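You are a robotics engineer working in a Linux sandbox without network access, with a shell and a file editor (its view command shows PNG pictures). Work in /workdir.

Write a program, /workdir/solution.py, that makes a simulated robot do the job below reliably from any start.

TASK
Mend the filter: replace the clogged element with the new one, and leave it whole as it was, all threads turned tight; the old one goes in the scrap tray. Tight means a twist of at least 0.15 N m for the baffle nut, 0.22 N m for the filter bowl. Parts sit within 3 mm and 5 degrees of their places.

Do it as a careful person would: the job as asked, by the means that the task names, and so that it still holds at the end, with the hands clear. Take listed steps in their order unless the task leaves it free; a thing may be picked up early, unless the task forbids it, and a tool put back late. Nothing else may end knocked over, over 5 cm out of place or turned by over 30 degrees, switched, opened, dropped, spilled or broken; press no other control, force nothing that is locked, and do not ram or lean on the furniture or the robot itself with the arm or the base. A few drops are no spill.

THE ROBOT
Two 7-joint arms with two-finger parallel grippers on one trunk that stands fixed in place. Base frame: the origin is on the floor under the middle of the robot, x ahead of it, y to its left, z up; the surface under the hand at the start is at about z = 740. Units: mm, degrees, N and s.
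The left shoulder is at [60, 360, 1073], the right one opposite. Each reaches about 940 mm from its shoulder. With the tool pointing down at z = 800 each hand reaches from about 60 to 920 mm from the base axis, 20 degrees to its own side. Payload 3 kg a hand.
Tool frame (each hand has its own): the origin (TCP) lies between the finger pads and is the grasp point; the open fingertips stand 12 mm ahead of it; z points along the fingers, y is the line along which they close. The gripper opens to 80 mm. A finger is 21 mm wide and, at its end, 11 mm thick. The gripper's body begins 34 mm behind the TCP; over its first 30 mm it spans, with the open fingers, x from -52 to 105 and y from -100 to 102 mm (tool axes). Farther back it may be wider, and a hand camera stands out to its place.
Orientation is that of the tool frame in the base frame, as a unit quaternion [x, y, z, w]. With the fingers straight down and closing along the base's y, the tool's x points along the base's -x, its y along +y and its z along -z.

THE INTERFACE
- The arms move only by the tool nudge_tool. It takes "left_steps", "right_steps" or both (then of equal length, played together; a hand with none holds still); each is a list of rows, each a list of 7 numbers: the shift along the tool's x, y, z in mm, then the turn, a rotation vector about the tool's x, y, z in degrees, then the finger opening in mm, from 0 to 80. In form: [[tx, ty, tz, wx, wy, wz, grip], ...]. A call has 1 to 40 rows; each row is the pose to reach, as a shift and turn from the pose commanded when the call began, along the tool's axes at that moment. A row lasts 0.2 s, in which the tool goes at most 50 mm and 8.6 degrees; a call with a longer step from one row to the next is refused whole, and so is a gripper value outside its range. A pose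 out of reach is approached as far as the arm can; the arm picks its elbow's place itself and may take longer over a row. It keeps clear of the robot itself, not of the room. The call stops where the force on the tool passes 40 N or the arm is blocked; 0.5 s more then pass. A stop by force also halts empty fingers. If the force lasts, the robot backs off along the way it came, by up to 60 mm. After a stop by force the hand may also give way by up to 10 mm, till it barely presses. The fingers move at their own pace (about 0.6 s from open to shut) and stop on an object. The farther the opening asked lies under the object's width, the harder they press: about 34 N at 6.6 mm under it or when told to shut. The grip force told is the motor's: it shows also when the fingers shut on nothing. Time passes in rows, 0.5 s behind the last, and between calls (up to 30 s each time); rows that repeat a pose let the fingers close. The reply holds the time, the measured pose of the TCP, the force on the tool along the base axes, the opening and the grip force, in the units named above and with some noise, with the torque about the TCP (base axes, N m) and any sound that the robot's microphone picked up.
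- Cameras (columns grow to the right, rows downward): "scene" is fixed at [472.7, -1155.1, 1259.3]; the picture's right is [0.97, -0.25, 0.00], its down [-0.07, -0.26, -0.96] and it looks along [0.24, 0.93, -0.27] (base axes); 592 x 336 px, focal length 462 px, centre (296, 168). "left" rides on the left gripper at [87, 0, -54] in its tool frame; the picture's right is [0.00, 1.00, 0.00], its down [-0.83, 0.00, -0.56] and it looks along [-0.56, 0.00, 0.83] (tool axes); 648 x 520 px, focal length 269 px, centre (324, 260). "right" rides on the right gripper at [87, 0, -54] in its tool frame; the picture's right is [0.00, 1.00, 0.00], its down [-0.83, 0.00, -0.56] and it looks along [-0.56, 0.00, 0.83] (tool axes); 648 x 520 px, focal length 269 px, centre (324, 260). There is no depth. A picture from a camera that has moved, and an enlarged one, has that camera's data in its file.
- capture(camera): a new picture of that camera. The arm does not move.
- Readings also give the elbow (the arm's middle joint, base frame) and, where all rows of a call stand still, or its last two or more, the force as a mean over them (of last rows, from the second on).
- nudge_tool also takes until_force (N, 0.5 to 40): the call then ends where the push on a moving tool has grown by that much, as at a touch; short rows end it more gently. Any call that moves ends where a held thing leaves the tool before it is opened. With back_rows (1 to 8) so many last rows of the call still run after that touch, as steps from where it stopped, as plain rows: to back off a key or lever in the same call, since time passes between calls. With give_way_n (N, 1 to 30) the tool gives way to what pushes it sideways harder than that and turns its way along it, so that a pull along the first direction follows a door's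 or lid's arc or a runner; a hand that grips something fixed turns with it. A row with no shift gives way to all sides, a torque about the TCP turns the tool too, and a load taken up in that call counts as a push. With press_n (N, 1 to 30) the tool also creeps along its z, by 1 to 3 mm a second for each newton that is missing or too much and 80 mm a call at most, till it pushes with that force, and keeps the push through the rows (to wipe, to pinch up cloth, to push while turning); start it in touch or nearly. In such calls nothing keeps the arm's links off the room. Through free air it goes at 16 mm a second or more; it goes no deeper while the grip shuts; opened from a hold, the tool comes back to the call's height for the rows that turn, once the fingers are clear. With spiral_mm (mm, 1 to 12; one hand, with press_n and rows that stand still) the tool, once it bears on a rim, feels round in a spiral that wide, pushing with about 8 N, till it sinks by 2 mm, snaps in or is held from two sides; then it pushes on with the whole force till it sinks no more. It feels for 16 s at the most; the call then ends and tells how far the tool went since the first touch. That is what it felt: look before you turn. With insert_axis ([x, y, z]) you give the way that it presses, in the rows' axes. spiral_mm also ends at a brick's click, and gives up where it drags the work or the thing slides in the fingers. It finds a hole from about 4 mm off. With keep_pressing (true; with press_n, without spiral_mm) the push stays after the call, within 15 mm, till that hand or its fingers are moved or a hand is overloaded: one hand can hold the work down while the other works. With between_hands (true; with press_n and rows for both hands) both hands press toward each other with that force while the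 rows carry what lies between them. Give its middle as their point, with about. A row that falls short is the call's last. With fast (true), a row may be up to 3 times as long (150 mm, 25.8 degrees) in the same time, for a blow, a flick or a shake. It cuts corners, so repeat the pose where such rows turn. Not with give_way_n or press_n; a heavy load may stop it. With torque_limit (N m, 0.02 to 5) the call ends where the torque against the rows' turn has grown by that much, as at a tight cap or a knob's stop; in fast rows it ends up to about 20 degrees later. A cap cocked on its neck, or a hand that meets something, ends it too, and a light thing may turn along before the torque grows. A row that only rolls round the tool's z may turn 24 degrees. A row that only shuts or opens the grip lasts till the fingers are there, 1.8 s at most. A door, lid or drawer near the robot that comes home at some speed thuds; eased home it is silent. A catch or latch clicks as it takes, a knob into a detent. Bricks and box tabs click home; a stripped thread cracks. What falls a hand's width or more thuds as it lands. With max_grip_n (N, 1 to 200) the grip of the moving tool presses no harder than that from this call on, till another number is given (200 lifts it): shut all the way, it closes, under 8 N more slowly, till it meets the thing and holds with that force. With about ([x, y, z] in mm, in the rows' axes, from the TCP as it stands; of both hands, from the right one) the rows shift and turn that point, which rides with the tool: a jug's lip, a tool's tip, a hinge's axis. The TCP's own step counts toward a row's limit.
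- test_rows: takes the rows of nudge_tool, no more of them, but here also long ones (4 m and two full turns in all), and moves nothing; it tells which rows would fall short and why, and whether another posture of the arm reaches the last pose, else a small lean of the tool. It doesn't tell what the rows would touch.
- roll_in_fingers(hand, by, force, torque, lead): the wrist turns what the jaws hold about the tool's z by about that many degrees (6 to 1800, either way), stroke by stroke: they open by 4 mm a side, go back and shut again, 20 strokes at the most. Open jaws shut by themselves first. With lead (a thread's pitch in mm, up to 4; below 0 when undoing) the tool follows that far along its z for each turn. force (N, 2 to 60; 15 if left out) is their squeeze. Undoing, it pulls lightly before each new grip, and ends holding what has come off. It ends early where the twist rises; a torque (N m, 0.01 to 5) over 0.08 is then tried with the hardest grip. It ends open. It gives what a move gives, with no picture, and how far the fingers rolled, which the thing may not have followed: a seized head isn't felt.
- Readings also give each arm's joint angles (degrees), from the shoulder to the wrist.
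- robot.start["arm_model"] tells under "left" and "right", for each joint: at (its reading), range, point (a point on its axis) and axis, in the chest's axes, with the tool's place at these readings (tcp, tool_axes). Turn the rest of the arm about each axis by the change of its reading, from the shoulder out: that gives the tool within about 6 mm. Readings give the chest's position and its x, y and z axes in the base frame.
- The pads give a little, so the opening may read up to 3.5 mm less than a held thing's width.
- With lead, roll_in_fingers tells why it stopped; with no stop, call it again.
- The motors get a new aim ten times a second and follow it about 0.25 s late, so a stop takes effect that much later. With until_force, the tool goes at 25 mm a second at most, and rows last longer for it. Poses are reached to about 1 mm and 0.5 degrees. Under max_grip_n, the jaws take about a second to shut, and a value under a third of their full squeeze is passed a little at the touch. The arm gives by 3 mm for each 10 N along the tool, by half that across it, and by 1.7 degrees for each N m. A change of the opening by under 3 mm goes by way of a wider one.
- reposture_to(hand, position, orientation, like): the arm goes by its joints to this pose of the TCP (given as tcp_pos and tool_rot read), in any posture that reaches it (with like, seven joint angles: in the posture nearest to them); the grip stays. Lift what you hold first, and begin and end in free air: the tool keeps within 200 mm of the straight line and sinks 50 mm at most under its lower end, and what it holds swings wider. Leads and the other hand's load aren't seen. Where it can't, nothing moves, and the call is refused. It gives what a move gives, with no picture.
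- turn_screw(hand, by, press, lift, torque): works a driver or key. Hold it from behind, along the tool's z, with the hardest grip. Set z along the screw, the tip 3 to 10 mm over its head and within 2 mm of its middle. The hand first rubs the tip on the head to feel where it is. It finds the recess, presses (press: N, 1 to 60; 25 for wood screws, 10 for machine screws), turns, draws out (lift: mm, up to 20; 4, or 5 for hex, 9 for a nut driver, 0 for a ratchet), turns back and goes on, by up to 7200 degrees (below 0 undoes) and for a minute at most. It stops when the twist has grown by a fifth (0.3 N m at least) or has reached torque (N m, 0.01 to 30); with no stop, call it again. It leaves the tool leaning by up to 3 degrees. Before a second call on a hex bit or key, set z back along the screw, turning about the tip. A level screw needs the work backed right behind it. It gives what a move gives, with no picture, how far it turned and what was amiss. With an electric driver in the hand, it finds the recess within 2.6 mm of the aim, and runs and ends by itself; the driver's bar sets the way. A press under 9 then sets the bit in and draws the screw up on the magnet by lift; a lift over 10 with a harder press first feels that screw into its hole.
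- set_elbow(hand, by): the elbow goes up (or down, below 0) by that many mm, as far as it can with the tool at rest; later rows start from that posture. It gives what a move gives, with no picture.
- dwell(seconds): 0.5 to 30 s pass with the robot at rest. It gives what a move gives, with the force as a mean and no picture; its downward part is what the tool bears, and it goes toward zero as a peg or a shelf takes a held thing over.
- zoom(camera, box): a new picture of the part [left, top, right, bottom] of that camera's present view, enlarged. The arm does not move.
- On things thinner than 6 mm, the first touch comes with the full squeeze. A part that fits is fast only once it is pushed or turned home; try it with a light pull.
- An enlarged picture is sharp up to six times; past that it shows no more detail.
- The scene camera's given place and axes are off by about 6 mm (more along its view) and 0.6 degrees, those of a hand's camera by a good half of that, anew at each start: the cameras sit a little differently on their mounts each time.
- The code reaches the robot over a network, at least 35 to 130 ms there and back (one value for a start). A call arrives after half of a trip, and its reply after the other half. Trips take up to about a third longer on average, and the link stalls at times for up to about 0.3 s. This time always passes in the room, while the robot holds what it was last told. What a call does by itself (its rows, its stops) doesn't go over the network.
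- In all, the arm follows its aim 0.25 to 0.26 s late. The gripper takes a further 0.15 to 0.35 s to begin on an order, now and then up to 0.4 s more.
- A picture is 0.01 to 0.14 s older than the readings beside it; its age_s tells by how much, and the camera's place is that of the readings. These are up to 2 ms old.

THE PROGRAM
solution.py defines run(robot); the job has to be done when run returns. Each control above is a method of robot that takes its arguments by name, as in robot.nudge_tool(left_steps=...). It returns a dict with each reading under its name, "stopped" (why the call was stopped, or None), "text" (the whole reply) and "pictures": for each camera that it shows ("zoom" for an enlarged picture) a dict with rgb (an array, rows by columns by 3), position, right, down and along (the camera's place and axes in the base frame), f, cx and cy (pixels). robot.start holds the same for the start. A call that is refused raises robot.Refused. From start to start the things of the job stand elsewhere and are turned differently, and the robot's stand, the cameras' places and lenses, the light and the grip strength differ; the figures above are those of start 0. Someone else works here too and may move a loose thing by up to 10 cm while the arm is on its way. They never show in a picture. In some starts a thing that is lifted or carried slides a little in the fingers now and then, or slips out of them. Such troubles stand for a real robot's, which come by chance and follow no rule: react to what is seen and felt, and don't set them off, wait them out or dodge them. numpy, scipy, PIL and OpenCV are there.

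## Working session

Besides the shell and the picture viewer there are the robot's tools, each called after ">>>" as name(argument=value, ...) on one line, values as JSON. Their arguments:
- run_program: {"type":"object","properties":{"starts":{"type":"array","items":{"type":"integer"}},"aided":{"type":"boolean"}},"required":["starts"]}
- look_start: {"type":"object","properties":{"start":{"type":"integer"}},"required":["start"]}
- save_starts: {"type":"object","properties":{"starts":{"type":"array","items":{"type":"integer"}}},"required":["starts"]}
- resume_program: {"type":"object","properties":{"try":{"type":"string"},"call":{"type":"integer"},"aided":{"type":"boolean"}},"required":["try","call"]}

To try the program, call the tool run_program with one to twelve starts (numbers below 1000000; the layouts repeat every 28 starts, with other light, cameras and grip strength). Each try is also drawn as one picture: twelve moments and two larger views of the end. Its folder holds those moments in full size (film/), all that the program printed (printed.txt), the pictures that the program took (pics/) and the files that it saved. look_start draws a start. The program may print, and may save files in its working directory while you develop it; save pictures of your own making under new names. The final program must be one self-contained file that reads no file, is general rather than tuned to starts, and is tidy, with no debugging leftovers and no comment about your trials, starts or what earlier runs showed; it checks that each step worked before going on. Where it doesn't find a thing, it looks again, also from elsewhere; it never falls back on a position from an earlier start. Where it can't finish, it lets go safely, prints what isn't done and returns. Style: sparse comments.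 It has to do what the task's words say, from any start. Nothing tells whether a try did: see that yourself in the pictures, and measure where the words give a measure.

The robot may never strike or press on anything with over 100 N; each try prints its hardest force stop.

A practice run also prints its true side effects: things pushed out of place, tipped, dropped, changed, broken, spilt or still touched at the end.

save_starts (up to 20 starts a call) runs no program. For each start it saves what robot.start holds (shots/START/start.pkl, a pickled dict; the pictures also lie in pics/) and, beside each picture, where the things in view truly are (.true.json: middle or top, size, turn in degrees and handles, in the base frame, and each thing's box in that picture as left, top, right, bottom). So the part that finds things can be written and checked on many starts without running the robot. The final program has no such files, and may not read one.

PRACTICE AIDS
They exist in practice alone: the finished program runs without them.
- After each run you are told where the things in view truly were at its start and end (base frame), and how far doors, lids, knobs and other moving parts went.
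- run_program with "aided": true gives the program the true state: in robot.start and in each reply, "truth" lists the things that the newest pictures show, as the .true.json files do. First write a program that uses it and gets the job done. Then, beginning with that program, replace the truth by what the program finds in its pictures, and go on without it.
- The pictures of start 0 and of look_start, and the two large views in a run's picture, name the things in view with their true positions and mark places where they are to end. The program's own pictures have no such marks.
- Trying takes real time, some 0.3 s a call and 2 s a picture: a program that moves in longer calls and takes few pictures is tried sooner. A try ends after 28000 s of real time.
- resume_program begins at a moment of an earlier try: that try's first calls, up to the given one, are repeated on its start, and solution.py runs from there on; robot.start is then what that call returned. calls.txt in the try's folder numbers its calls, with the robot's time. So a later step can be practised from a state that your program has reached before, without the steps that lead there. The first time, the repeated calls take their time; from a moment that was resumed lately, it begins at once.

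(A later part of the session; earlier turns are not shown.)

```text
right_tool_rot: [0.805, -0.593, -0.001, -0.001]
right_wrist_force: [2.8, 4.6, -2.2]
right_wrist_torque: [-0.03, 0.03, 0.02]
right_grip_width: 54.9
right_gripper_force: 20.5
right_joint angles: [5.8, 46.2, 20.9, 83.0, -18.4, 54.1, -75.5]
right_elbow: [3
  t1089 confirm bowl guard [730.3 -90.5 834. ] -> [729.9 -90.4 834. ] t0 s0.65 T[730, -90, 834] t0 y-88 turn 1
Done: fit the bowl guard.
END t 1098.9 cpu 41.727977192

start 2: the program ran to its end; ended at 1038 s after 371 calls; force stops 0; side effects: none; picture: runs/015_start2/film.png
truly, at the start (base frame, mm): new element middle [794.0, -71.0, 758.0], turned 174.0 degrees; baffle nut middle [730.0, -40.0, 852.0], turned -90.0 degrees; filter bowl middle [730.0, -40.0, 847.0], turned -90.0 degrees; bowl guard middle [730.0, -40.0, 834.0], turned -90.0 degrees; clogged element middle [730.0, -40.0, 824.0], turned -90.0 degrees; flt scrap top [830.0, 150.0, 744.0], turned -90.0 degrees
truly, at the end (base frame, mm): new element middle [730.0, -39.0, 824.0], turned 173.0 degrees; baffle nut middle [730.0, -40.0, 852.0], turned -125.0 degrees; filter bowl middle [730.0, -40.0, 848.0], turned -56.0 degrees; bowl guard middle [730.0, -40.0, 834.0], turned -90.0 degrees; clogged element middle [830.0, 150.0, 762.0], turned -166.0 degrees; flt scrap top [830.0, 150.0, 744.0], turned -90.0 degrees; front cap middle [689.0, -435.0, 766.0], turned -90.0 degrees; buffer ring middle [695.0, -505.0, 766.0], turned 0.0 degrees; black barrel middle [802.0, -423.0, 809.0], turned 0.0 degrees; barrel board middle [740.0, -460.0, 752.0], turned -90.0 degrees; piston rod middle [802.0, -502.0, 843.0], turned 0.0 degrees; rear cap middle [693.0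, -630.0, 837.0], turned -90.0 degrees
99, lean=array([0. , 0.1])) Aim(p=array([728.5, -40.1, 872.3]), yaw=75.04634376524152, lean=array([0. , 0.2])) clock: 847.7
left_tcp_pos: [470.8, 401.4, 1082.6]
left_tool_rot: [0.0, 1.0, -0.001, 0.0]
left_wrist_force: [-0.7, -0.1, 0.8]
left_wrist_torque: [0.0, -0.02, 0.01]
left_grip_width: 48.5
left_gripper_force: 0.1
left_joint angles: [-128.3, 38.8, 129.7, 139.9, -30.8, 70.3, 19.8]
left_elbow: [10.0, 520.7, 1352.3]
right_tcp_pos: [728.5, -40.1, 872.3]
right_tool_rot: [-0.609, 0.793, 0.001, 0.001]
right_wrist_force: [1.2, 0.0, -0.7]
right_wrist_torque: [0.04, 0.05, -0.02]
right_grip_width: 45.8
right_gripper_force: 24.9
right_joint angles: [14.7, 48.9, 15.1, 75.7, -13.4, 57.0, -43.0]
right_elbow: [334
   t865 r [728.5, -40.1, 872.0] w45.8  ['the right tool went since the first touch: [-0.2, 0.0, -0.3]']
   t941 r [730.6, -40.5, 865.2] w69.5  ['fingers rolled: 1060.0']
   t967 r [729.6, -40.6, 864.9] w69.5 the twist at the wrist rose to the torque asked for ['fingers rolled: 2.0']
   twist 0.34   twist 0.37The filter bowl is tightened to 0.37 N m.
  t996 confirm filter bowl [730.2 -40.8 847. ] -> [730.7 -40.4 847. ] t0 s0.99 T[730, -40, 848] t0 y-56 
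Done: fit the filter bowl.
  t996 plan bowl guard right [ 654.7 -190.2  812. ] yaw 105 [0. 0.] -> [730.2 -40.8 834. ] goal
  t1002 confirm bowl guard [ 654.7 -190.2  778. ] -> [ 655.5 -189.8  778. ] t0 s0.94 T[655, -190, 778] t0 y-105 turn -15
  t1010 deliver [729.9 -40.4 868.6] yaw 120 [-0.   0.1]
   t1022 r [729.3, -39.8, 869.4] w56.2 row 33 (right hand): touch ['heard: snap']
   ASTRAY Aim(p=array([729.9, -40.4, 862.6]), yaw=120.30294591058396, lean=array([-0. ,  0.1])) Aim(p=array([729.3, -39.8, 869.4]), yaw=120.15502602360667, lean=array([0.2, 0.1])) clock: 1021.8
left_tcp_pos: [470.8, 401.4, 1082.6]
left_tool_rot: [0.0, 1.0, -0.001, 0.0]
left_wrist_force: [-1.2, 0.0, -0.3]
left_wrist_torque: [-0.01, -0.02, -0.01]
left_grip_width: 48.5
left_gripper_force: 0.1
left_joint angles: [-127.9, 39.1, 129.4, 139.9, -31.1, 70.5, 20.0]
left_elbow: [14.3, 522.4, 1352.5]
right_tcp_pos: [729.3, -39.8, 869.4]
right_tool_rot: [0.867, -0.499, 0.001, -0.002]
right_wrist_force: [0.9, 1.3, -0.9]
right_wrist_torque: [0.01, 0.02, 0.01]
right_grip_width: 56.2
right_gripper_force: 21.1
right_joint angles: [9.2, 50.6, 23.1, 75.7, -20.9, 57.7, -84.4]
right_elbow: [
  t1026 confirm bowl guard [730.2 -40.8 834. ] -> [730.6 -40.2 834. ] t0 s0.74 T[730, -40, 834] t0 y-90 turn -0
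Done: fit the bowl guard.
END t 1038.2 cpu 40.251507358

start 18: the program ran to its end; ended at 1005 s after 334 calls; force stops 0; side effects: none; picture: runs/015_start18/film.png
truly, at the start (base frame, mm): new element middle [803.0, -263.0, 758.0], turned 34.0 degrees; baffle nut middle [730.0, 10.0, 852.0], turned -90.0 degrees; filter bowl middle [730.0, 10.0, 847.0], turned -90.0 degrees; bowl guard middle [730.0, 10.0, 834.0], turned -90.0 degrees; clogged element middle [730.0, 10.0, 824.0], turned -90.0 degrees; flt scrap top [830.0, 200.0, 744.0], turned -90.0 degrees; front cap middle [689.0, -385.0, 766.0], turned -90.0 degrees; black barrel middle [802.0, -373.0, 809.0], turned 0.0 degrees; buffer ring middle [695.0, -455.0, 766.0], turned 0.0 degrees; barrel board middle [740.0, -410.0, 752.0], turned -90.0 degrees; piston rod middle [802.0, -452.0, 843.0], turned 0.0 degrees; rear cap middle [693.0, -580.0, 837.0], turned -90.0 degrees; spares block middle [820.0, -170.0, 751.0], turned -90.0 degrees
truly, at the end (base frame, mm): new element middle [731.0, 9.0, 824.0], turned 79.0 degrees; baffle nut middle [730.0, 10.0, 852.0], turned 25.0 degrees; filter bowl middle [730.0, 10.0, 847.0], turned -60.0 degrees; bowl guard middle [730.0, 10.0, 834.0], turned -89.0 degrees; clogged element middle [829.0, 199.0, 762.0], turned -105.0 degrees; flt scrap top [830.0, 200.0, 744.0], turned -90.0 degrees; front cap middle [689.0, -385.0, 766.0], turned -90.0 degrees; buffer ring middle [695.0, -455.0, 766.0], turned 0.0 degrees; rear cap middle [693.0, -580.0, 837.0], turned -90.0 degrees; barrel board middle [740.0, -410.0, 752.0], turned -90.0 degrees; black barrel middle [802.0, -373.0, 809.0], turned 0.0 degrees; piston rod middle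 [802.0, -452.0, 843.0], turned 0.0 degrees
ch 
   ASTRAY Aim(p=array([729.2,   9.4, 861.2]), yaw=89.99999999999997, lean=array([-0. , -0.1])) Aim(p=array([731. ,  10.4, 873.8]), yaw=90.00000000000001, lean=array([ 0.2, -0.2])) clock: 827.9
left_tcp_pos: [470.9, 403.3, 1078.9]
left_tool_rot: [0.002, 1.0, 0.0, 0.002]
left_wrist_force: [-0.8, 0.5, -0.4]
left_wrist_torque: [0.0, -0.02, -0.01]
left_grip_width: 47.8
left_gripper_force: 0.0
left_joint angles: [-39.3, -28.0, 30.6, 141.8, 15.5, 63.4, -19.1]
left_elbow: [20.2, 271.7, 1387.2]
right_tcp_pos: [731.0, 10.4, 873.8]
right_tool_rot: [-0.707, 0.707, -0.002, 0.0]
right_wrist_force: [0.9, 0.5, 0.5]
right_wrist_torque: [0.04, 0.03, -0.02]
right_grip_width: 47.1
right_gripper_force: 25.7
right_joint angles: [18.4, 54.3, 16.6, 66.1, -15.6, 61.6, -54.2]
right_elbow: [339.6
   t845 r [730.9, 10.3, 873.5] w47.1  ['the right tool went since the first touch: [-0.1, -0.1, -0.3]']
   t931 r [730.0, 9.9, 863.7] w71.6 the twist at the wrist rose to the torque asked for ['fingers rolled: 1022.0']
   twist 0.30   twist 0.59The filter bowl is tightened to 0.59 N m.
  t964 confirm filter bowl [729.2   9.7 847. ] -> [730.4  10.6 847. ] t0 s0.98 T[730, 10, 847] t0 y-60 
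Done: fit the filter bowl.
  t964 plan bowl guard right [ 656.9 -139.1  812. ] yaw 105 [0. 0.] -> [729.2   9.7 834. ] goal
  t970 confirm bowl guard [ 656.9 -139.1  778. ] -> [ 657.3 -139.2  778. ] t0 s0.90 T[657, -140, 778] t0 y-90 turn -1
  t978 deliver [729.3   9.2 867.2] yaw 106 [-0.   0.1]
   t990 r [729.7, 10.6, 867.3] w54.8 row 32 (right hand): touch ['heard: snap']
   ASTRAY Aim(p=array([729.3,   9.2, 861.2]), yaw=105.77158988586191, lean=array([-0. ,  0.1])) Aim(p=array([729.7,  10.6, 867.3]), yaw=105.84775936628765, lean=array([-0. ,  0.2])) clock: 990.2
left_tcp_pos: [470.9, 403.1, 1078.9]
left_tool_rot: [0.002, 1.0, 0.0, 0.003]
left_wrist_force: [1.1, 0.1, -0.4]
left_wrist_torque: [0.02, 0.02, 0.0]
left_grip_width: 47.8
left_gripper_force: 0.1
left_joint angles: [-39.0, -27.9, 30.3, 141.8, 15.4, 63.4, -18.9]
left_elbow: [19.4, 274.5, 1387.5]
right_tcp_pos: [729.7, 10.6, 867.3]
right_tool_rot: [0.798, -0.603, -0.001, -0.001]
right_wrist_force: [1.3, 0.7, -1.2]
right_wrist_torque: [0.04, 0.05, 0.01]
right_grip_width: 54.8
right_gripper_force: 21.3
right_joint angles: [16.1, 55.4, 20.1, 66.1, -18.7, 61.3, -68.8]
right_elbow: [342.4
  t994 confirm bowl guard [729.2   9.7 834. ] -> [731.2   9.9 834. ] t0 s0.72 T[730, 10, 834] t0 y-89 turn 0
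Done: fit the bowl guard.
END t 1004.9 cpu 38.950282873

start 19: the program ran to its end; ended at 1070 s after 404 calls; force stops 0; side effects: none; picture: runs/015_start19/film.png
truly, at the start (base frame, mm): new element middle [708.0, 105.0, 758.0], turned 164.0 degrees; baffle nut middle [730.0, 10.0, 852.0], turned -90.0 degrees; filter bowl middle [730.0, 10.0, 847.0], turned -90.0 degrees; bowl guard middle [730.0, 10.0, 834.0], turned -90.0 degrees; clogged element middle [730.0, 10.0, 824.0], turned -90.0 degrees; flt scrap top [830.0, -36.0, 744.0], turned -93.0 degrees; black barrel middle [802.0, -373.0, 809.0], turned 0.0 degrees; front cap middle [689.0, -385.0, 766.0], turned -90.0 degrees; piston rod middle [802.0, -452.0, 843.0], turned 0.0 degrees; buffer ring middle [695.0, -455.0, 766.0], turned 0.0 degrees; barrel board middle [740.0, -410.0, 752.0], turned -90.0 degrees; spares block middle [820.0, -170.0, 751.0], turned -90.0 degrees; scrap tray middle [830.0, -36.0, 755.0], turned -93.0 degrees; rear cap middle [693.0, -580.0, 837.0], turned -90.0 degrees
truly, at the end (base frame, mm): new element middle [729.0, 10.0, 824.0], turned 164.0 degrees; baffle nut middle [730.0, 10.0, 852.0], turned -119.0 degrees; filter bowl middle [730.0, 10.0, 848.0], turned -86.0 degrees; bowl guard middle [730.0, 10.0, 834.0], turned -89.0 degrees; clogged element middle [830.0, -36.0, 762.0], turned -75.0 degrees; flt scrap top [831.0, -36.0, 744.0], turned -93.0 degrees; front cap middle [689.0, -385.0, 766.0], turned -90.0 degrees; buffer ring middle [695.0, -455.0, 766.0], turned 0.0 degrees; rear cap middle [693.0, -580.0, 837.0], turned -90.0 degrees; barrel board middle [740.0, -410.0, 752.0], turned -90.0 degrees; black barrel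 middle [802.0, -373.0, 809.0], turned 0.0 degrees; piston rod middle [802.0, -452.0, 843.0], turned 0.0 degrees
t_tcp_pos: [468.5, 400.1, 1081.1]
left_tool_rot: [-0.002, 1.0, -0.001, -0.003]
left_wrist_force: [0.2, 0.8, 0.6]
left_wrist_torque: [-0.01, 0.01, -0.01]
left_grip_width: 47.6
left_gripper_force: 0.0
left_joint angles: [-60.8, -37.8, 48.7, 140.7, 29.6, 69.6, -30.0]
left_elbow: [43.0, 197.5, 1357.9]
right_tcp_pos: [728.8, 9.7, 872.8]
right_tool_rot: [-0.61, 0.793, 0.001, 0.0]
right_wrist_force: [0.4, -0.6, 0.0]
right_wrist_torque: [-0.03, 0.0, -0.02]
right_grip_width: 45.7
right_gripper_force: 25.0
right_joint angles: [19.8, 54.0, 14.1, 66.1, -12.9, 61.3, -40.5]
right_elbow: [336
   t860 r [728.8, 9.7, 872.8] w45.7 row 4 (right hand): it sank and bears again, or is held from two sides ['the right tool went since the first touch: [0.0, 0.0, 0.0]']
   t935 r [729.4, 11.2, 866.7] w69.9  ['fingers rolled: 1050.0']
   t961 r [729.7, 10.8, 866.3] w69.9 the twist at the wrist rose to the torque asked for ['fingers rolled: 11.0']
   twist 0.24   twist 0.33   twist 0.27   twist 0.32   twist 0.34   twist 0.28   twist 0.37The filter bowl is tightened to 0.37 N m.
  t1030 confirm filter bowl [729.4  10.4 847. ] -> [730.4  11.3 847. ] t0 s0.81 T[730, 10, 848] t0 y-86 
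Done: fit the filter bowl.
  t1030 plan bowl guard right [ 652.1 -138.5  812. ] yaw 105 [0. 0.] -> [729.4  10.4 834. ] goal
  t1036 confirm bowl guard [ 652.1 -138.5  778. ] -> [ 651.9 -138.2  778. ] t0 s0.87 T[653, -138, 778] t0 y-90 turn -1
  t1045 deliver [729.3  10.7 867.6] yaw 106 [-0.   0.1]
   t1057 r [729.9, 9.9, 868.4] w54.7 row 32 (right hand): touch ['heard: snap']
   ASTRAY Aim(p=array([729.3,  10.7, 861.6]), yaw=106.06207300318344, lean=array([-0. ,  0.1])) Aim(p=array([729.9,   9.9, 868.4]), yaw=105.84775936628762, lean=array([-0. ,  0.3])) clock: 1056.8
left_tcp_pos: [468.8, 400.1, 1080.9]
left_tool_rot: [-0.002, 1.0, -0.001, -0.003]
left_wrist_force: [0.6, -0.6, -0.7]
left_wrist_torque: [0.02, 0.01, -0.03]
left_grip_width: 47.6
left_gripper_force: 0.0
left_joint angles: [-60.6, -37.5, 48.5, 140.7, 29.3, 69.4, -29.8]
left_elbow: [41.7, 201.8, 1359.0]
right_tcp_pos: [729.9, 9.9, 868.4]
right_tool_rot: [0.798, -0.603, -0.002, -0.002]
right_wrist_force: [1.6, 1.5, -1.3]
right_wrist_torque: [-0.03, 0.08, -0.04]
right_grip_width: 54.7
right_gripper_force: 20.4
right_joint angles: [16.1, 55.3, 20.1, 66.1, -18.5, 61.4, -69.0]
right_elb
  t1061 confirm bowl guard [729.4  10.4 834. ] -> [729.3  11.3 834. ] t0 s0.44 T[730, 10, 834] t0 y-89 turn 2
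Done: fit the bowl guard.
END t 1070.1 cpu 40.565182208

start 20: the program ran to its end; ended at 1217 s after 486 calls; force stops 0; side effects: none; picture: runs/015_start20/film.png
truly, at the start (base frame, mm): new element middle [685.0, -62.0, 758.0], turned -23.0 degrees; baffle nut middle [730.0, -140.0, 852.0], turned -90.0 degrees; filter bowl middle [730.0, -140.0, 847.0], turned -90.0 degrees; bowl guard middle [730.0, -140.0, 834.0], turned -90.0 degrees; clogged element middle [730.0, -140.0, 824.0], turned -90.0 degrees; flt scrap top [830.0, 50.0, 744.0], turned -90.0 degrees; front cap middle [689.0, -535.0, 766.0], turned -90.0 degrees; black barrel middle [802.0, -523.0, 809.0], turned 0.0 degrees; spares block middle [820.0, -320.0, 751.0], turned -90.0 degrees
truly, at the end (base frame, mm): new element middle [729.0, -140.0, 824.0], turned 8.0 degrees; baffle nut middle [730.0, -140.0, 852.0], turned -93.0 degrees; filter bowl middle [730.0, -140.0, 847.0], turned -92.0 degrees; bowl guard middle [730.0, -140.0, 834.0], turned -88.0 degrees; clogged element middle [831.0, 50.0, 762.0], turned -111.0 degrees; flt scrap top [830.0, 50.0, 744.0], turned -90.0 degrees; front cap middle [689.0, -535.0, 766.0], turned -90.0 degrees; buffer ring middle [695.0, -605.0, 766.0], turned 0.0 degrees; black barrel middle [802.0, -523.0, 809.0], turned 0.0 degrees
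ed: 2.0']
   twist 0.36The filter bowl is tightened to 0.36 N m.
  t1172 confirm filter bowl [ 730.5 -139.8  847. ] -> [ 730.3 -139.8  847. ] t0 s0.91 T[730, -140, 847] t0 y-92 
Done: fit the filter bowl.
  t1172 plan bowl guard right [ 722.1 -306.3  812. ] yaw 105 [0. 0.] -> [ 730.5 -139.8  834. ] goal
  t1177 confirm bowl guard [ 722.1 -306.3  778. ] -> [ 722.6 -305.1  778. ] t0 s0.87 T[721, -307, 778] t0 y-93 turn -125
  t1185 deliver [ 730.4 -139.4  867. ] yaw 110 [-0.   0.1]
   t1193 r [731.7, -137.7, 942.9] w55.3 row 14 (right hand): touch 
   ASTRAY Aim(p=array([ 730.4, -139.4,  861. ]), yaw=109.77610492638856, lean=array([-0. ,  0.1])) Aim(p=array([ 731.7, -137.7,  942.9]), yaw=109.63092139286633, lean=array([-0.1, -0.2])) clock: 1193.0
left_tcp_pos: [471.5, 400.2, 1077.5]
left_tool_rot: [0.003, 1.0, 0.0, 0.002]
left_wrist_force: [-0.6, -0.3, -1.0]
left_wrist_torque: [0.01, 0.02, 0.01]
left_grip_width: 80.3
left_gripper_force: 0.0
left_joint angles: [-50.3, -31.8, 40.7, 141.5, 22.3, 65.2, -24.2]
left_elbow: [28.5, 241.4, 1376.5]
right_tcp_pos: [731.7, -137.7, 942.9]
right_tool_rot: [0.817, -0.576, 0.0, 0.002]
right_wrist_force: [-0.2, 0.3, 0.1]
right_wrist_torque: [0.02, 0.04, 0.02]
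right_grip_width: 55.3
right_gripper_force: 20.7
right_joint angles: [-0.5, 37.7, 23.9, 86.3, -16.9, 59.8, -82.1]
right_elbow: [312
   t1201 r [729.8, -138.6, 866.5] w55.3 row 4 (right hand): it sank and bears again, or is held from two sides ['the right tool went since the first touch: [-1.5, -0.1, -0.8]', 'heard: snap']
   ASTRAY Aim(p=array([ 731.7, -137.7,  942.9]), yaw=109.63092139286633, lean=array([-0.1, -0.2])) Aim(p=array([ 729.8, -138.6,  866.5]), yaw=109.53728522182779, lean=array([-0. , -0.3])) clock: 1201.4
left_tcp_pos: [471.4, 400.2, 1077.5]
left_tool_rot: [0.003, 1.0, -0.001, 0.002]
left_wrist_force: [-0.7, -0.1, -0.8]
left_mean force: [0.02, 0.1, -0.14]
left_wrist_torque: [0.03, 0.03, 0.0]
left_grip_width: 80.3
left_gripper_force: 0.1
left_joint angles: [-50.3, -31.7, 40.6, 141.5, 22.3, 65.2, -24.2]
left_elbow: [28.5, 241.4, 1376.5]
right_tcp_pos: [729.8, -138.6, 866.5]
right_tool_rot: [0.817, -0.577, 0.001, 0.002]
right_wrist_force: [-1.8, -0.4, -0.3]
right_mean force: [-2.79, -0.1, 0.92]
right_wrist_torque: [-0.08, -0.02, -0.07]
right_grip_width: 55.3
right_gripper_force: 21.1
  t1206 confirm bowl guard [ 730.5 -139.8  834. ] -> [ 731.2 -140.1  834. ] t0 s0.63 T[730, -140, 834] t0 y-88 turn -120
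Done: fit the bowl guard.
END t 1216.7 cpu 61.917127777

start 9: the program ran to its end; ended at 1041 s after 374 calls; force stops 0; side effects: none; picture: runs/015_start9/film.png
truly, at the start (base frame, mm): new element middle [741.0, -171.0, 758.0], turned 120.0 degrees; baffle nut middle [730.0, -90.0, 852.0], turned -90.0 degrees; filter bowl middle [730.0, -90.0, 847.0], turned -90.0 degrees; bowl guard middle [730.0, -90.0, 834.0], turned -90.0 degrees; clogged element middle [730.0, -90.0, 824.0], turned -90.0 degrees; flt scrap top [830.0, 100.0, 744.0], turned -90.0 degrees; scrap tray middle [830.0, 100.0, 755.0], turned -90.0 degrees
truly, at the end (base frame, mm): new element middle [730.0, -91.0, 824.0], turned 143.0 degrees; baffle nut middle [730.0, -90.0, 852.0], turned -109.0 degrees; filter bowl middle [730.0, -90.0, 848.0], turned -76.0 degrees; bowl guard middle [730.0, -90.0, 834.0], turned -89.0 degrees; clogged element middle [830.0, 102.0, 762.0], turned -120.0 degrees; flt scrap top [830.0, 100.0, 744.0], turned -90.0 degrees; front cap middle [689.0, -485.0, 766.0], turned -90.0 degrees; buffer ring middle [695.0, -555.0, 766.0], turned 0.0 degrees; black barrel middle [802.0, -473.0, 809.0], turned 0.0 degrees; barrel board middle [740.0, -510.0, 752.0], turned -90.0 degrees
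rose to the torque asked for ['fingers rolled: 1032.0']
   twist 0.39The filter bowl is tightened to 0.39 N m.
  t999 confirm filter bowl [729.7 -89.6 847. ] -> [730.5 -89.2 847. ] t0 s0.98 T[730, -90, 848] t0 y-76 
Done: fit the filter bowl.
  t999 plan bowl guard right [ 599.  -192.6  812. ] yaw 105 [0. 0.] -> [729.7 -89.6 834. ] goal
  t1005 confirm bowl guard [ 599.  -192.6  778. ] -> [ 599.7 -191.5  778. ] t0 s0.84 T[599, -193, 778] t0 y-90 turn -1
  t1013 deliver [729.5 -89.1 867.5] yaw 106 [ 0. -0.]
   t1022 r [730.9, -90.1, 905.1] w54.7 row 23 (right hand): touch 
   ASTRAY Aim(p=array([729.5, -89.1, 861.5]), yaw=106.34744448415074, lean=array([ 0., -0.])) Aim(p=array([730.9, -90.1, 905.1]), yaw=106.09974453849627, lean=array([-0.1,  0.2])) clock: 1022.4
left_tcp_pos: [472.8, 401.2, 1082.5]
left_tool_rot: [-0.001, 1.0, 0.0, -0.001]
left_wrist_force: [-0.5, -0.8, -0.6]
left_wrist_torque: [0.01, 0.02, 0.02]
left_grip_width: 79.7
left_gripper_force: 0.0
left_joint angles: [-57.3, -34.9, 45.8, 140.2, 26.3, 68.1, -27.5]
left_elbow: [37.1, 217.1, 1366.5]
right_tcp_pos: [730.9, -90.1, 905.1]
right_tool_rot: [0.799, -0.601, -0.002, -0.001]
right_wrist_force: [-2.3, 0.5, 0.4]
right_wrist_torque: [0.04, 0.09, 0.0]
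right_grip_width: 54.7
right_gripper_force: 20.5
right_joint angles: [4.8, 43.7, 22.7, 81.9, -18.0, 58.2, -74.7]
right_elbow: [
   t1028 r [729.8, -86.9, 867.2] w54.7 row 4 (right hand): it sank and bears again, or is held from two sides ['the right tool went since the first touch: [-1.0, 0.5, -0.9]', 'heard: snap']
   ASTRAY Aim(p=array([730.9, -90.1, 905.1]), yaw=106.09974453849627, lean=array([-0.1,  0.2])) Aim(p=array([729.8, -86.9, 867.2]), yaw=106.09974453849627, lean=array([ 0.1, -0.5])) clock: 1028.2
left_tcp_pos: [472.9, 401.2, 1082.4]
left_tool_rot: [-0.001, 1.0, 0.0, -0.001]
left_wrist_force: [-0.1, 0.4, 0.5]
left_mean force: [-0.05, -0.02, 0.08]
left_wrist_torque: [-0.01, 0.0, 0.0]
left_grip_width: 79.7
left_gripper_force: 0.0
left_joint angles: [-57.3, -34.9, 45.8, 140.2, 26.3, 68.1, -27.5]
left_elbow: [37.1, 217.1, 1366.5]
right_tcp_pos: [729.8, -86.9, 867.2]
right_tool_rot: [0.799, -0.601, 0.003, 0.003]
right_wrist_force: [-1.3, -0.1, 0.4]
right_mean force: [-3.39, 0.78, 1.68]
right_wrist_torque: [0.02, 0.02, -0.01]
right_grip_width: 54.7
right_gripper_force: 21.3
righ
  t1032 confirm bowl guard [729.7 -89.6 834. ] -> [729.9 -89.8 834. ] t0 s0.62 T[730, -90, 834] t0 y-89 turn 1
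Done: fit the bowl guard.
END t 1040.8 cpu 45.404741778

start 4: the program ran to its end; ended at 1040 s after 414 calls; force stops 0; side effects: none; picture: runs/015_start4/film.png
truly, at the start (base frame, mm): new element middle [796.0, -113.0, 758.0], turned -145.0 degrees; baffle nut middle [730.0, -90.0, 852.0], turned -90.0 degrees; filter bowl middle [730.0, -90.0, 847.0], turned -90.0 degrees; bowl guard middle [730.0, -90.0, 834.0], turned -90.0 degrees; clogged element middle [730.0, -90.0, 824.0], turned -90.0 degrees; flt scrap top [830.0, 100.0, 744.0], turned -90.0 degrees; scrap tray middle [830.0, 100.0, 755.0], turned -90.0 degrees; front cap middle [689.0, -485.0, 766.0], turned -90.0 degrees; spares block middle [820.0, -270.0, 751.0], turned -90.0 degrees; black barrel middle [802.0, -473.0, 809.0], turned 0.0 degrees
truly, at the end (base frame, mm): new element middle [729.0, -90.0, 824.0], turned -144.0 degrees; baffle nut middle [730.0, -90.0, 852.0], turned -126.0 degrees; filter bowl middle [730.0, -90.0, 848.0], turned -62.0 degrees; bowl guard middle [730.0, -90.0, 834.0], turned -89.0 degrees; clogged element middle [830.0, 100.0, 762.0], turned -90.0 degrees; flt scrap top [830.0, 100.0, 744.0], turned -90.0 degrees; front cap middle [689.0, -485.0, 766.0], turned -90.0 degrees; buffer ring middle [695.0, -555.0, 766.0], turned 0.0 degrees; black barrel middle [802.0, -473.0, 809.0], turned 0.0 degrees; barrel board middle [740.0, -510.0, 752.0], turned -90.0 degrees
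2
left_tcp_pos: [472.2, 399.1, 1077.5]
left_tool_rot: [0.003, 1.0, 0.001, -0.001]
left_wrist_force: [-0.7, 0.4, 1.0]
left_wrist_torque: [-0.02, -0.01, 0.01]
left_grip_width: 48.7
left_gripper_force: 0.1
left_joint angles: [-36.9, -27.2, 28.9, 141.8, 14.3, 63.1, -17.6]
left_elbow: [20.5, 278.6, 1386.8]
right_tcp_pos: [729.3, -90.5, 874.1]
right_tool_rot: [-0.499, 0.867, 0.001, 0.001]
right_wrist_force: [-0.1, -0.3, -0.3]
right_wrist_torque: [-0.01, -0.06, -0.02]
right_grip_width: 47.0
right_gripper_force: 22.6
right_joint angles: [11.8, 44.2, 13.0, 83.4, -11.1, 53.4, -31.9]
right_elb
   t842 r [729.3, -90.5, 874.1] w47.0 row 4 (right hand): it sank and bears again, or is held from two sides ['the right tool went since the first touch: [0.0, 0.0, 0.0]']
   t915 r [730.0, -90.0, 865.8] w71.1  ['fingers rolled: 1050.0']
   t940 r [729.5, -90.4, 865.5] w71.5 the twist at the wrist rose to the torque asked for ['fingers rolled: 11.0']
   twist 0.26   twist 0.21   twist 0.24   twist 0.24   twist 0.32   twist 0.34The filter bowl is tightened to 0.34 N m.
  t998 confirm filter bowl [730.7 -90.5 847. ] -> [730.6 -91.3 847. ] t0 s0.98 T[730, -90, 848] t0 y-62 
Done: fit the filter bowl.
  t998 plan bowl guard right [ 625.4 -217.8  812. ] yaw 105 [0. 0.] -> [730.7 -90.5 834. ] goal
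  t1004 confirm bowl guard [ 625.4 -217.8  778. ] -> [ 627.  -218.2  778. ] t0 s0.91 T[626, -219, 778] t0 y-105 turn -16
  t1012 deliver [730.4 -90.  869.2] yaw 121 [ 0.1 -0.2]
   t1024 r [729.6, -90.0, 870.4] w56.9 row 32 (right hand): touch ['heard: snap']
   ASTRAY Aim(p=array([730.4, -90. , 863.2]), yaw=120.67438434216236, lean=array([ 0.1, -0.2])) Aim(p=array([729.6, -90. , 870.4]), yaw=121.07857277842001, lean=array([-0.1, -0.5])) clock: 1023.6
left_tcp_pos: [472.2, 399.2, 1077.5]
left_tool_rot: [0.003, 1.0, 0.001, 0.0]
left_wrist_force: [0.4, 0.3, -0.2]
left_wrist_torque: [0.01, 0.01, -0.01]
left_grip_width: 48.7
left_gripper_force: 0.1
left_joint angles: [-36.7, -27.1, 28.7, 141.8, 14.1, 63.0, -17.5]
left_elbow: [19.8, 281.7, 1385.2]
right_tcp_pos: [729.6, -90.0, 870.4]
right_tool_rot: [0.871, -0.492, 0.001, 0.004]
right_wrist_force: [-2.8, 1.9, -1.2]
right_wrist_torque: [-0.1, 0.02, -0.03]
right_grip_width: 56.9
right_gripper_force: 20.0
right_joint angles: [4.4, 46.7, 23.1, 82.4, -20.8, 55.3, -88.0]
right_elbow: [34
  t1028 confirm bowl guard [730.7 -90.5 834. ] -> [730.5 -89.9 834. ] t0 s0.74 T[730, -90, 834] t0 y-89 turn 2
Done: fit the bowl guard.
END t 1039.7 cpu 39.759757001
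```

```bash
cd /workdir; for d in runs/015_*; do echo "== $d"; grep -E "Trouble|SLID|cheat|examine|heard: [^ps]|heard: s[^n]" $d/printed.txt | cut -c1-170; done
```

```text
== runs/015_start10
  t84 examine new element [ 809.4 -180.1  771.4] -> [ 809.4 -180.5  770.5] t0 s0.76 T[810, -181, 772] t0 y45
  t430 SLID lifted baffle nut [729.7 -88.9 876.2] t0 s0.00 T[729, -90, 872] t0 y-12 tool [-1.3  0.1  4.2] w 19.6
  t434 SLID carried baffle nut [ 590.  -150.4  885.1] t0 s0.00 T[588, -151, 881] t0 y-83 tool [-1.8  1.1  4.1] w 19.6
  t529 SLID lifted baffle nut [ 588.2 -149.1  764.2] t0 s0.00 T[591, -149, 765] t0 y-83 tool [-2.8  0.  -0.8] w 21.2
  t854 SLID carried filter bowl [730.1 -89.5 932.2] t0 s0.00 T[730, -89, 927] t0 y-60 tool [-0.4  0.2  5.2] w 45.5
Trouble on the way to fit the filter bowl: the filter bowl did not sink into place.
  t878 SLID lifted filter bowl [730.  -90.5 888.5] t0 s0.00 T[731, -90, 884] t0 y-58 tool [-0.7 -0.8  4.5] w 45.5
  t882 SLID carried filter bowl [637.6  49.7 932.5] t0 s0.00 T[638, 49, 927] t0 y-60 tool [ 0.5 -0.6  5.5] w 45.5
  t909 examine filter bowl [638.2  51.6 791. ] -> [639.1  51.8 791. ] t0 s0.71 T[639, 52, 791] t0 y-60
Trouble on the way to fit the bowl guard: the bowl guard is not where it was.
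  t1072 examine bowl guard [ 682.2 -248.3  778. ] -> [ 660.  -298.3  778. ] t0 s0.78 T[660, -299, 778] t0 y-105
  t1085 SLID lifted bowl guard [ 663.7 -299.4  793.2] t0 s0.00 T[661, -298, 793] t0 y-105 tool [-3.1  0.1  0.2] w 54.9
  t1090 SLID carried bowl guard [729.  -88.5 956.5] t0 s0.00 T[725, -88, 956] t0 y-87 tool [-4.   0.4  0.5] w 54.9
== runs/015_start13
  t78 examine new element [ 652.  -103.8  753.2] -> [ 652.2 -104.   753.5] t90 s0.76 T[652, -104, 752] t90 y80
  t95 SLID carried bowl guard [655.   60.  956.1] t0 s0.00 T[654, 60, 951] t0 y-90 tool [-1.   0.3  5.1] w 54.3
  t486 SLID carried clogged element [831.1 101.  894.2] t3 s0.00 T[834, 101, 895] t3 y-90 tool [-3.  -0.   0.1] w 26.2
== runs/015_start16
  t81 examine new element [ 651.2 -177.4  751.7] -> [ 651.4 -176.5  753.5] t90 s0.82 T[651, -177, 752] t90 y-111
  t487 SLID lifted clogged element [725.2 -38.8 838.5] t0 s0.00 T[730, -40, 840] t0 y-89 tool [-5.2  0.   0.3] w 25.5
  t491 SLID carried clogged element [829.4 149.1 894.3] t0 s0.00 T[834, 146, 894] t1 y-104 tool [-5.1 -0.4  2.2] w 25.5
  t520 SLID lifted new element [ 647.5 -176.3  768.5] t90 s0.00 T[650, -177, 767] t90 y-111 tool [-1.5  0.3  2.5] w 24.7
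  t528 SLID carried new element [ 631.9 -186.3  797.1] t6 s0.00 T[632, -187, 794] t6 y-23 tool [-2.2  0.4  2.3] w 24.7
  t547 SLID lifted new element [ 633.  -187.6  773.1] t0 s0.00 T[631, -185, 772] t0 y-23 tool [-3.3 -0.4  1.1] w 24.6
  t551 SLID carried new element [729.4 -39.4 893.7] t0 s0.00 T[728, -37, 893] t0 y-23 tool [-2.7 -0.7  0.7] w 24.6
== runs/015_start18
  t80 examine new element [ 804.8 -264.   756.4] -> [ 802.6 -263.   758. ] t0 s0.87 T[803, -263, 758] t0 y34
  (cheat)
== runs/015_start19
  t84 examine new element [706.8 105.2 758.2] -> [706.2 105.4 758. ] t0 s0.88 T[708, 105, 758] t0 y164
  t231 SLID lifted filter bowl [729.    8.6 871.7] t0 s0.00 T[730, 9, 875] t0 y-42 tool [ 1.   0.5 -3.3] w 46.9
  (cheat)
== runs/015_start2
  t82 examine new element [793.8 -72.3 757.4] -> [794.8 -71.6 758. ] t0 s0.59 T[794, -71, 758] t0 y174
== runs/015_start20
  t82 examine new element [685.3 -61.9 758.5] -> [685. -62. 758.] t0 s0.83 T[685, -62, 758] t0 y-23
Trouble on the way to take off the bowl guard: the bowl guard is no longer in the fingers.
  t123 examine bowl guard [ 730.5 -139.8  834. ] -> None T[730, -140, 835] t0 y-93
  t139 examine bowl guard [ 730.7 -139.8  834.9] -> None T[730, -140, 835] t0 y-93
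  t170 examine bowl guard [ 742.  -128.1  779.1] -> None T[730, -140, 835] t0 y-93
  t207 examine bowl guard [ 731.2 -131.5  798. ] -> [ 730.3 -139.7  834.3] t0 s0.72 T[730, -140, 835] t0 y-93
Trouble on the way to fit the new element: the new element did not sink into place.
  t659 SLID lifted new element [ 729.8 -140.4  857.8] t1 s0.00 T[731, -141, 855] t2 y-7 tool [-1.3  0.1  2.8] w 25.0
  t663 SLID carried new element [592.8 -48.4 894.1] t0 s0.00 T[594, -48, 891] t2 y8 tool [-1.1  0.7  3.1] w 25.0
  t688 examine new element [591.3 -47.6 758. ] -> [591.7 -47.4 758. ] t0 s0.77 T[592, -47, 758] t0 y8
  t734 SLID carried baffle nut [ 730.6 -139.6  886.1] t0 s0.00 T[729, -138, 888] t0 y-68 tool [-1.9 -1.1 -1.9] w 20.8
== runs/015_start26
  t83 examine new element [ 731.1 -207.2  773.1] -> [ 730.8 -207.4  772.3] t0 s0.84 T[731, -207, 772] t0 y-38
== runs/015_start3
  t79 examine new element [ 888.6 -248.2  757.5] -> [ 887.1 -249.2  758. ] t0 s0.85 T[888, -249, 758] t0 y47
  t447 SLID carried baffle nut [590.7 -72.2 885.9] t0 s0.00 T[591, -72, 883] t0 y-82 tool [ 0.3 -0.2  2.9] w 19.6
  (cheat)
  t523 SLID carried new element [730.2 -39.8 893. ] t0 s0.00 T[734, -39, 892] t0 y31 tool [-3.   0.8  2.5] w 25.7
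== runs/015_start4
  t77 examine new element [ 796.7 -113.7  759. ] -> [ 795.7 -113.2  758. ] t0 s0.88 T[796, -113, 758] t0 y-145
  t90 SLID lifted bowl guard [731.2 -90.  849.5] t0 s0.00 T[730, -89, 837] t0 y-90 tool [-1.4 -0.7 12.5] w 54.5
  t94 SLID carried bowl guard [ 625.8 -220.   954.9] t0 s0.00 T[624, -219, 943] t0 y-105 tool [-2.1  0.1 11.9] w 54.5
== runs/015_start7
  t77 examine new element [ 909.7 -216.4  757.5] -> [ 905.9 -215.9  758. ] t0 s0.65 T[907, -214, 758] t0 y-90
  (cheat)
  t515 SLID lifted new element [ 904.1 -216.3  773.5] t0 s0.00 T[907, -215, 773] t0 y-90 tool [-2.6  0.5  1.7] w 25.4
  t520 SLID carried new element [728.9   8.8 893.5] t0 s0.00 T[732, 8, 893] t0 y-90 tool [-2.3 -1.5  1.7] w 25.4
  t545 SLID lifted baffle nut [591.4 -59.5 763.8] t0 s0.00 T[595, -59, 764] t0 y-83 tool [-3.6 -0.4  0.4] w 20.8
== runs/015_start9
  t80 examine new element [ 741.5 -170.9  758.1] -> [ 741.  -170.7  758. ] t0 s0.83 T[741, -171, 758] t0 y120
  t516 SLID carried new element [728.9 -89.7 894.1] t0 s0.00 T[728, -90, 885] t1 y115 tool [1.8 0.9 8.9] w 24.8
Trouble on the way to fit the new element: the new element did not sink into place.
  t527 SLID lifted new element [729.5 -92.2 863.2] t1 s0.00 T[730, -92, 854] t2 y113 tool [ 1.5 -0.4  9.1] w 24.8
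  t531 SLID carried new element [589.4 -56.4 893.8] t0 s0.00 T[588, -56, 884] t1 y143 tool [0.6 1.  9.8] w 24.8
  t559 examine new element [589.5 -55.  758. ] -> [589.4 -55.2 758. ] t0 s0.79 T[590, -56, 758] t0 y143
  t577 SLID carried new element [730.  -89.  893.4] t0 s0.00 T[731, -90, 891] t0 y143 tool [ 1.3 -0.4  2.4] w 24.5
```

```bash
cd /workdir && F='^(left_|right_|   ASTRAY|$|righ|chest|[0-9])'; for s in 20; do grep -vE "$F" runs/015_start$s/printed.txt | cut -c1-170 | sed -n '3,16p;40,62p'; done; echo; grep -vE "$F" runs/015_start10/printed.txt | cut -c1-170 | grep -A12 "t854"; for s in 18 19 3 7; do grep -A1 cheat runs/015_start$s/printed.txt | tail -1| cut -c1-170; done; echo; grep -h "ASTRAY" -B1 runs/015_start13/printed.txt | head -3 | cut -c1-250; grep -h "twist " runs/015*/printed.txt | grep nut | sed 's/   twist//g' | cut -c1-150
```

```text
  t82 plan bowl guard right [ 730.5 -139.8  868. ] yaw 150 [0. 0.] -> [ 720. -306.  778.] spot
  t90 confirm bowl guard [ 730.5 -139.8  834. ] -> [ 730.2 -140.3  834. ] t0 s0.55 T[730, -140, 834] t0 y-90 turn -1
   t100 r [731.0, -141.0, 884.8] w56.5  ['heard: pop']
  t100 deliver [ 720.1 -306.1  812.8] yaw 150 [ 0.1 -0.1]
   t102 r [730.2, -138.4, 992.8] w31.9 row 5 (right hand): the held thing left the tool 
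Trouble on the way to take off the bowl guard: the bowl guard is no longer in the fingers.
  t123 examine bowl guard [ 730.5 -139.8  834. ] -> None T[730, -140, 835] t0 y-93
  t139 examine bowl guard [ 730.7 -139.8  834.9] -> None T[730, -140, 835] t0 y-93
  t170 examine bowl guard [ 742.  -128.1  779.1] -> None T[730, -140, 835] t0 y-93
  t207 examine bowl guard [ 731.2 -131.5  798. ] -> [ 730.3 -139.7  834.3] t0 s0.72 T[730, -140, 835] t0 y-93
  t207 plan bowl guard right [ 730.3 -139.7  868.3] yaw 150 [0. 0.] -> [ 720. -306.  778.] spot
  t210 confirm bowl guard [ 730.3 -139.7  834.3] -> [ 729.2 -140.1  834.3] t0 s0.51 T[730, -140, 835] t0 y-93 turn -123
  t218 deliver [ 720.2 -306.1  811.5] yaw 150 [-0.1  0.1]
   t231 r [720.8, -306.2, 809.9] w56.6 row 39 (right hand): touch 
  t627 confirm clogged element [832.5  49.3 762. ] -> [831.2  52.9 762. ] t0 s0.51 T[831, 50, 762] t0 y-111 
Done: put the clogged element in the scrap tray.
  t633 plan new element right [685. -62. 767.] yaw -45 [0. 0.] -> [ 730.5 -139.8  824. ] goal
  t639 confirm new element [685. -62. 758.] -> [684.2 -61.4 758. ] t0 s0.86 T[685, -62, 758] t0 y-23 
  t647 deliver [ 730.5 -139.8  832.7] yaw -30 [ 0.1 -0.1]
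   t655 r [730.5, -138.6, 845.6] w25.0 row 17 (right hand): touch 
   t658 r [729.0, -140.5, 836.7] w25.0 row 4 (right hand): it sank and bears again, or is held from two sides ['the right tool went since the first touch: [-1.7, -0.5, -9
rig
Trouble on the way to fit the new element: the new element did not sink into place.
  t659 deliver [591.9 -48.  766.7] yaw -15 [ 0.1 -0. ]
  t659 SLID lifted new element [ 729.8 -140.4  857.8] t1 s0.00 T[731, -141, 855] t2 y-7 tool [-1.3  0.1  2.8] w 25.0
  t663 SLID carried new element [592.8 -48.4 894.1] t0 s0.00 T[594, -48, 891] t2 y8 tool [-1.1  0.7  3.1] w 25.0
   t669 r [591.2, -47.3, 771.1] w25.0 row 29 (right hand): touch 
  t673 confirm new element [591.3 -47.2 758. ] -> [591.3 -47.6 758. ] t0 s0.82 T[592, -47, 758] t0 y8 
  t688 examine new element [591.3 -47.6 758. ] -> [591.7 -47.4 758. ] t0 s0.77 T[592, -47, 758] t0 y8
  t688 plan new element right [591.7 -47.4 767. ] yaw 165 [0. 0.] -> [ 730.5 -139.8  824. ] goal
  t692 confirm new element [591.7 -47.4 758. ] -> [592.9 -48.  758. ] t0 s0.91 T[592, -47, 758] t0 y8 
  t702 deliver [ 730.5 -139.8  832.1] yaw 165 [-0.  0.]
   t710 r [731.2, -139.5, 833.3] w24.6 row 19 (right hand): touch 
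  t714 confirm new element [ 730.5 -139.8  824. ] -> [ 730.5 -139.9  824. ] t0 s0.50 T[729, -139, 824] t0 y8 
Done: fit the new element.
  t714 plan baffle nut right [656.2  71.1 758. ] yaw 165 [0. 0.] -> [ 730.5 -139.8  851.5] goal
  t721 confirm baffle nut [656.2  71.1 749.5] -> [656.5  69.5 749.5] t0 s1.00 T[655, 70, 749] t0 y-68 

  t854 SLID carried filter bowl [730.1 -89.5 932.2] t0 s0.00 T[730, -89, 927] t0 y-60 tool [-0.4  0.2  5.2] w 45.5
   t859 r [730.6, -89.8, 878.4] w45.5 row 20 (right hand): touch 
   t876 r [730.7, -89.8, 878.1] w45.5  ['the right tool went since the first touch: [0.1, 0.0, -0.3]']
Trouble on the way to fit the filter bowl: the filter bowl did not sink into place.
  t878 deliver [638.3  51.1 810.7] yaw 75 [0.  0.1]
  t878 SLID lifted filter bowl [730.  -90.5 888.5] t0 s0.00 T[731, -90, 884] t0 y-58 tool [-0.7 -0.8  4.5] w 45.5
  t882 SLID carried filter bowl [637.6  49.7 932.5] t0 s0.00 T[638, 49, 927] t0 y-60 tool [ 0.5 -0.6  5.5] w 45.5
   t889 r [639.4, 52.8, 817.2] w45.5 row 30 (right hand): touch 
  t893 confirm filter bowl [638.9  51.9 791. ] -> [638.2  51.6 791. ] t0 s0.95 T[639, 52, 791] t0 y-60 
  t909 examine filter bowl [638.2  51.6 791. ] -> [639.1  51.8 791. ] t0 s0.71 T[639, 52, 791] t0 y-60
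  t909 plan filter bowl right [639.1  51.8 811. ] yaw 180 [0. 0.] -> [730.  -89.1 847. ] goal
  t922 confirm filter bowl [639.1  51.8 791. ] -> [640.   51.6 791. ] t0 s0.77 T[639, 52, 791] t0 y-60 
  t930 deliver [730.2 -89.1 866.9] yaw 165 [-0.1  0. ]
  t483 confirm clogged element [729.2   9.7 824. ] -> [730.5   9.9 824. ] t0 s0.40 T[730, 10, 824] t0 y-90 
  t468 confirm clogged element [729.4  10.4 824. ] -> [729.4   9.1 824. ] t0 s0.32 T[730, 10, 824] t0 y-90 
  t470 confirm clogged element [729.9 -40.6 824. ] -> [731.5 -40.8 824. ] t0 s0.38 T[730, -40, 824] t0 y-90 
  t469 confirm clogged element [729.7   9.2 824. ] -> [728.3   7.4 824. ] t0 s0.38 T[730, 10, 824] t0 y-90 

   t104 r [656.5, 60.8, 816.4] w54.3 row 37 (right hand): touch 
   ASTRAY Aim(p=array([654.9,  60.3, 799.1]), yaw=165.0, lean=array([-0.1,  0. ])) Aim(p=array([656.5,  60.8, 816.4]), yaw=164.93949330402387, lean=array([0.3, 0.2])) clock: 103.5
--
 0.06 0.15 0.15 0.13 0.21 0.21 0.20 0.18 0.13 0.14 0.12 0.13 0.17 0.11The baffle nut is tightened to 0.21 N m.
 -0.08 -0.13 0.01 0.06 0.07 0.10 0.20 0.21 0.18 0.23The baffle nut is tightened to 0.23 N m.
 0.08 -0.00 -0.06 -0.10 -0.15 -0.04 0.12 0.12 0.30The baffle nut is tightened to 0.30 N m.
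 -0.09 0.04 0.07 0.17 0.10 0.19 0.23The baffle nut is tightened to 0.23 N m.
 -0.13 -0.04 0.00 0.07 0.11 0.13 0.20 0.07 0.13 0.23 0.34The baffle nut is tightened to 0.34 N m.
 -0.07 -0.13 -0.04 -0.06 0.03 0.15 0.10 0.16 0.12 0.17 0.22 0.28The baffle nut is tightened to 0.28 N m.
 0.07 0.11 0.06 0.01 -0.07 -0.12 -0.15 -0.09 0.11 0.14 0.19 0.24The baffle nut is tightened to 0.24 N m.
 -0.11 -0.10 0.00 0.04 0.05 0.14 0.15 0.17 0.11 0.22 0.19 0.20 0.19 0.20The baffle nut is tightened to 0.22 N m.
 0.15 0.08 0.12 0.14 0.07 0.13 0.15 0.26The baffle nut is tightened to 0.26 N m.
 -0.08 -0.12 -0.03 0.08 0.10 0.10 0.14 0.19 0.20 0.19 0.21 0.13 0.11 0.11The baffle nut is tightened to 0.21 N m.
 -0.08 0.06 0.08 0.12 0.11 0.20 0.19 0.26The baffle nut is tightened to 0.26 N m.
 0.15 0.14 0.18 0.17 0.17 0.15 0.24The baffle nut is tightened to 0.24 N m.
```

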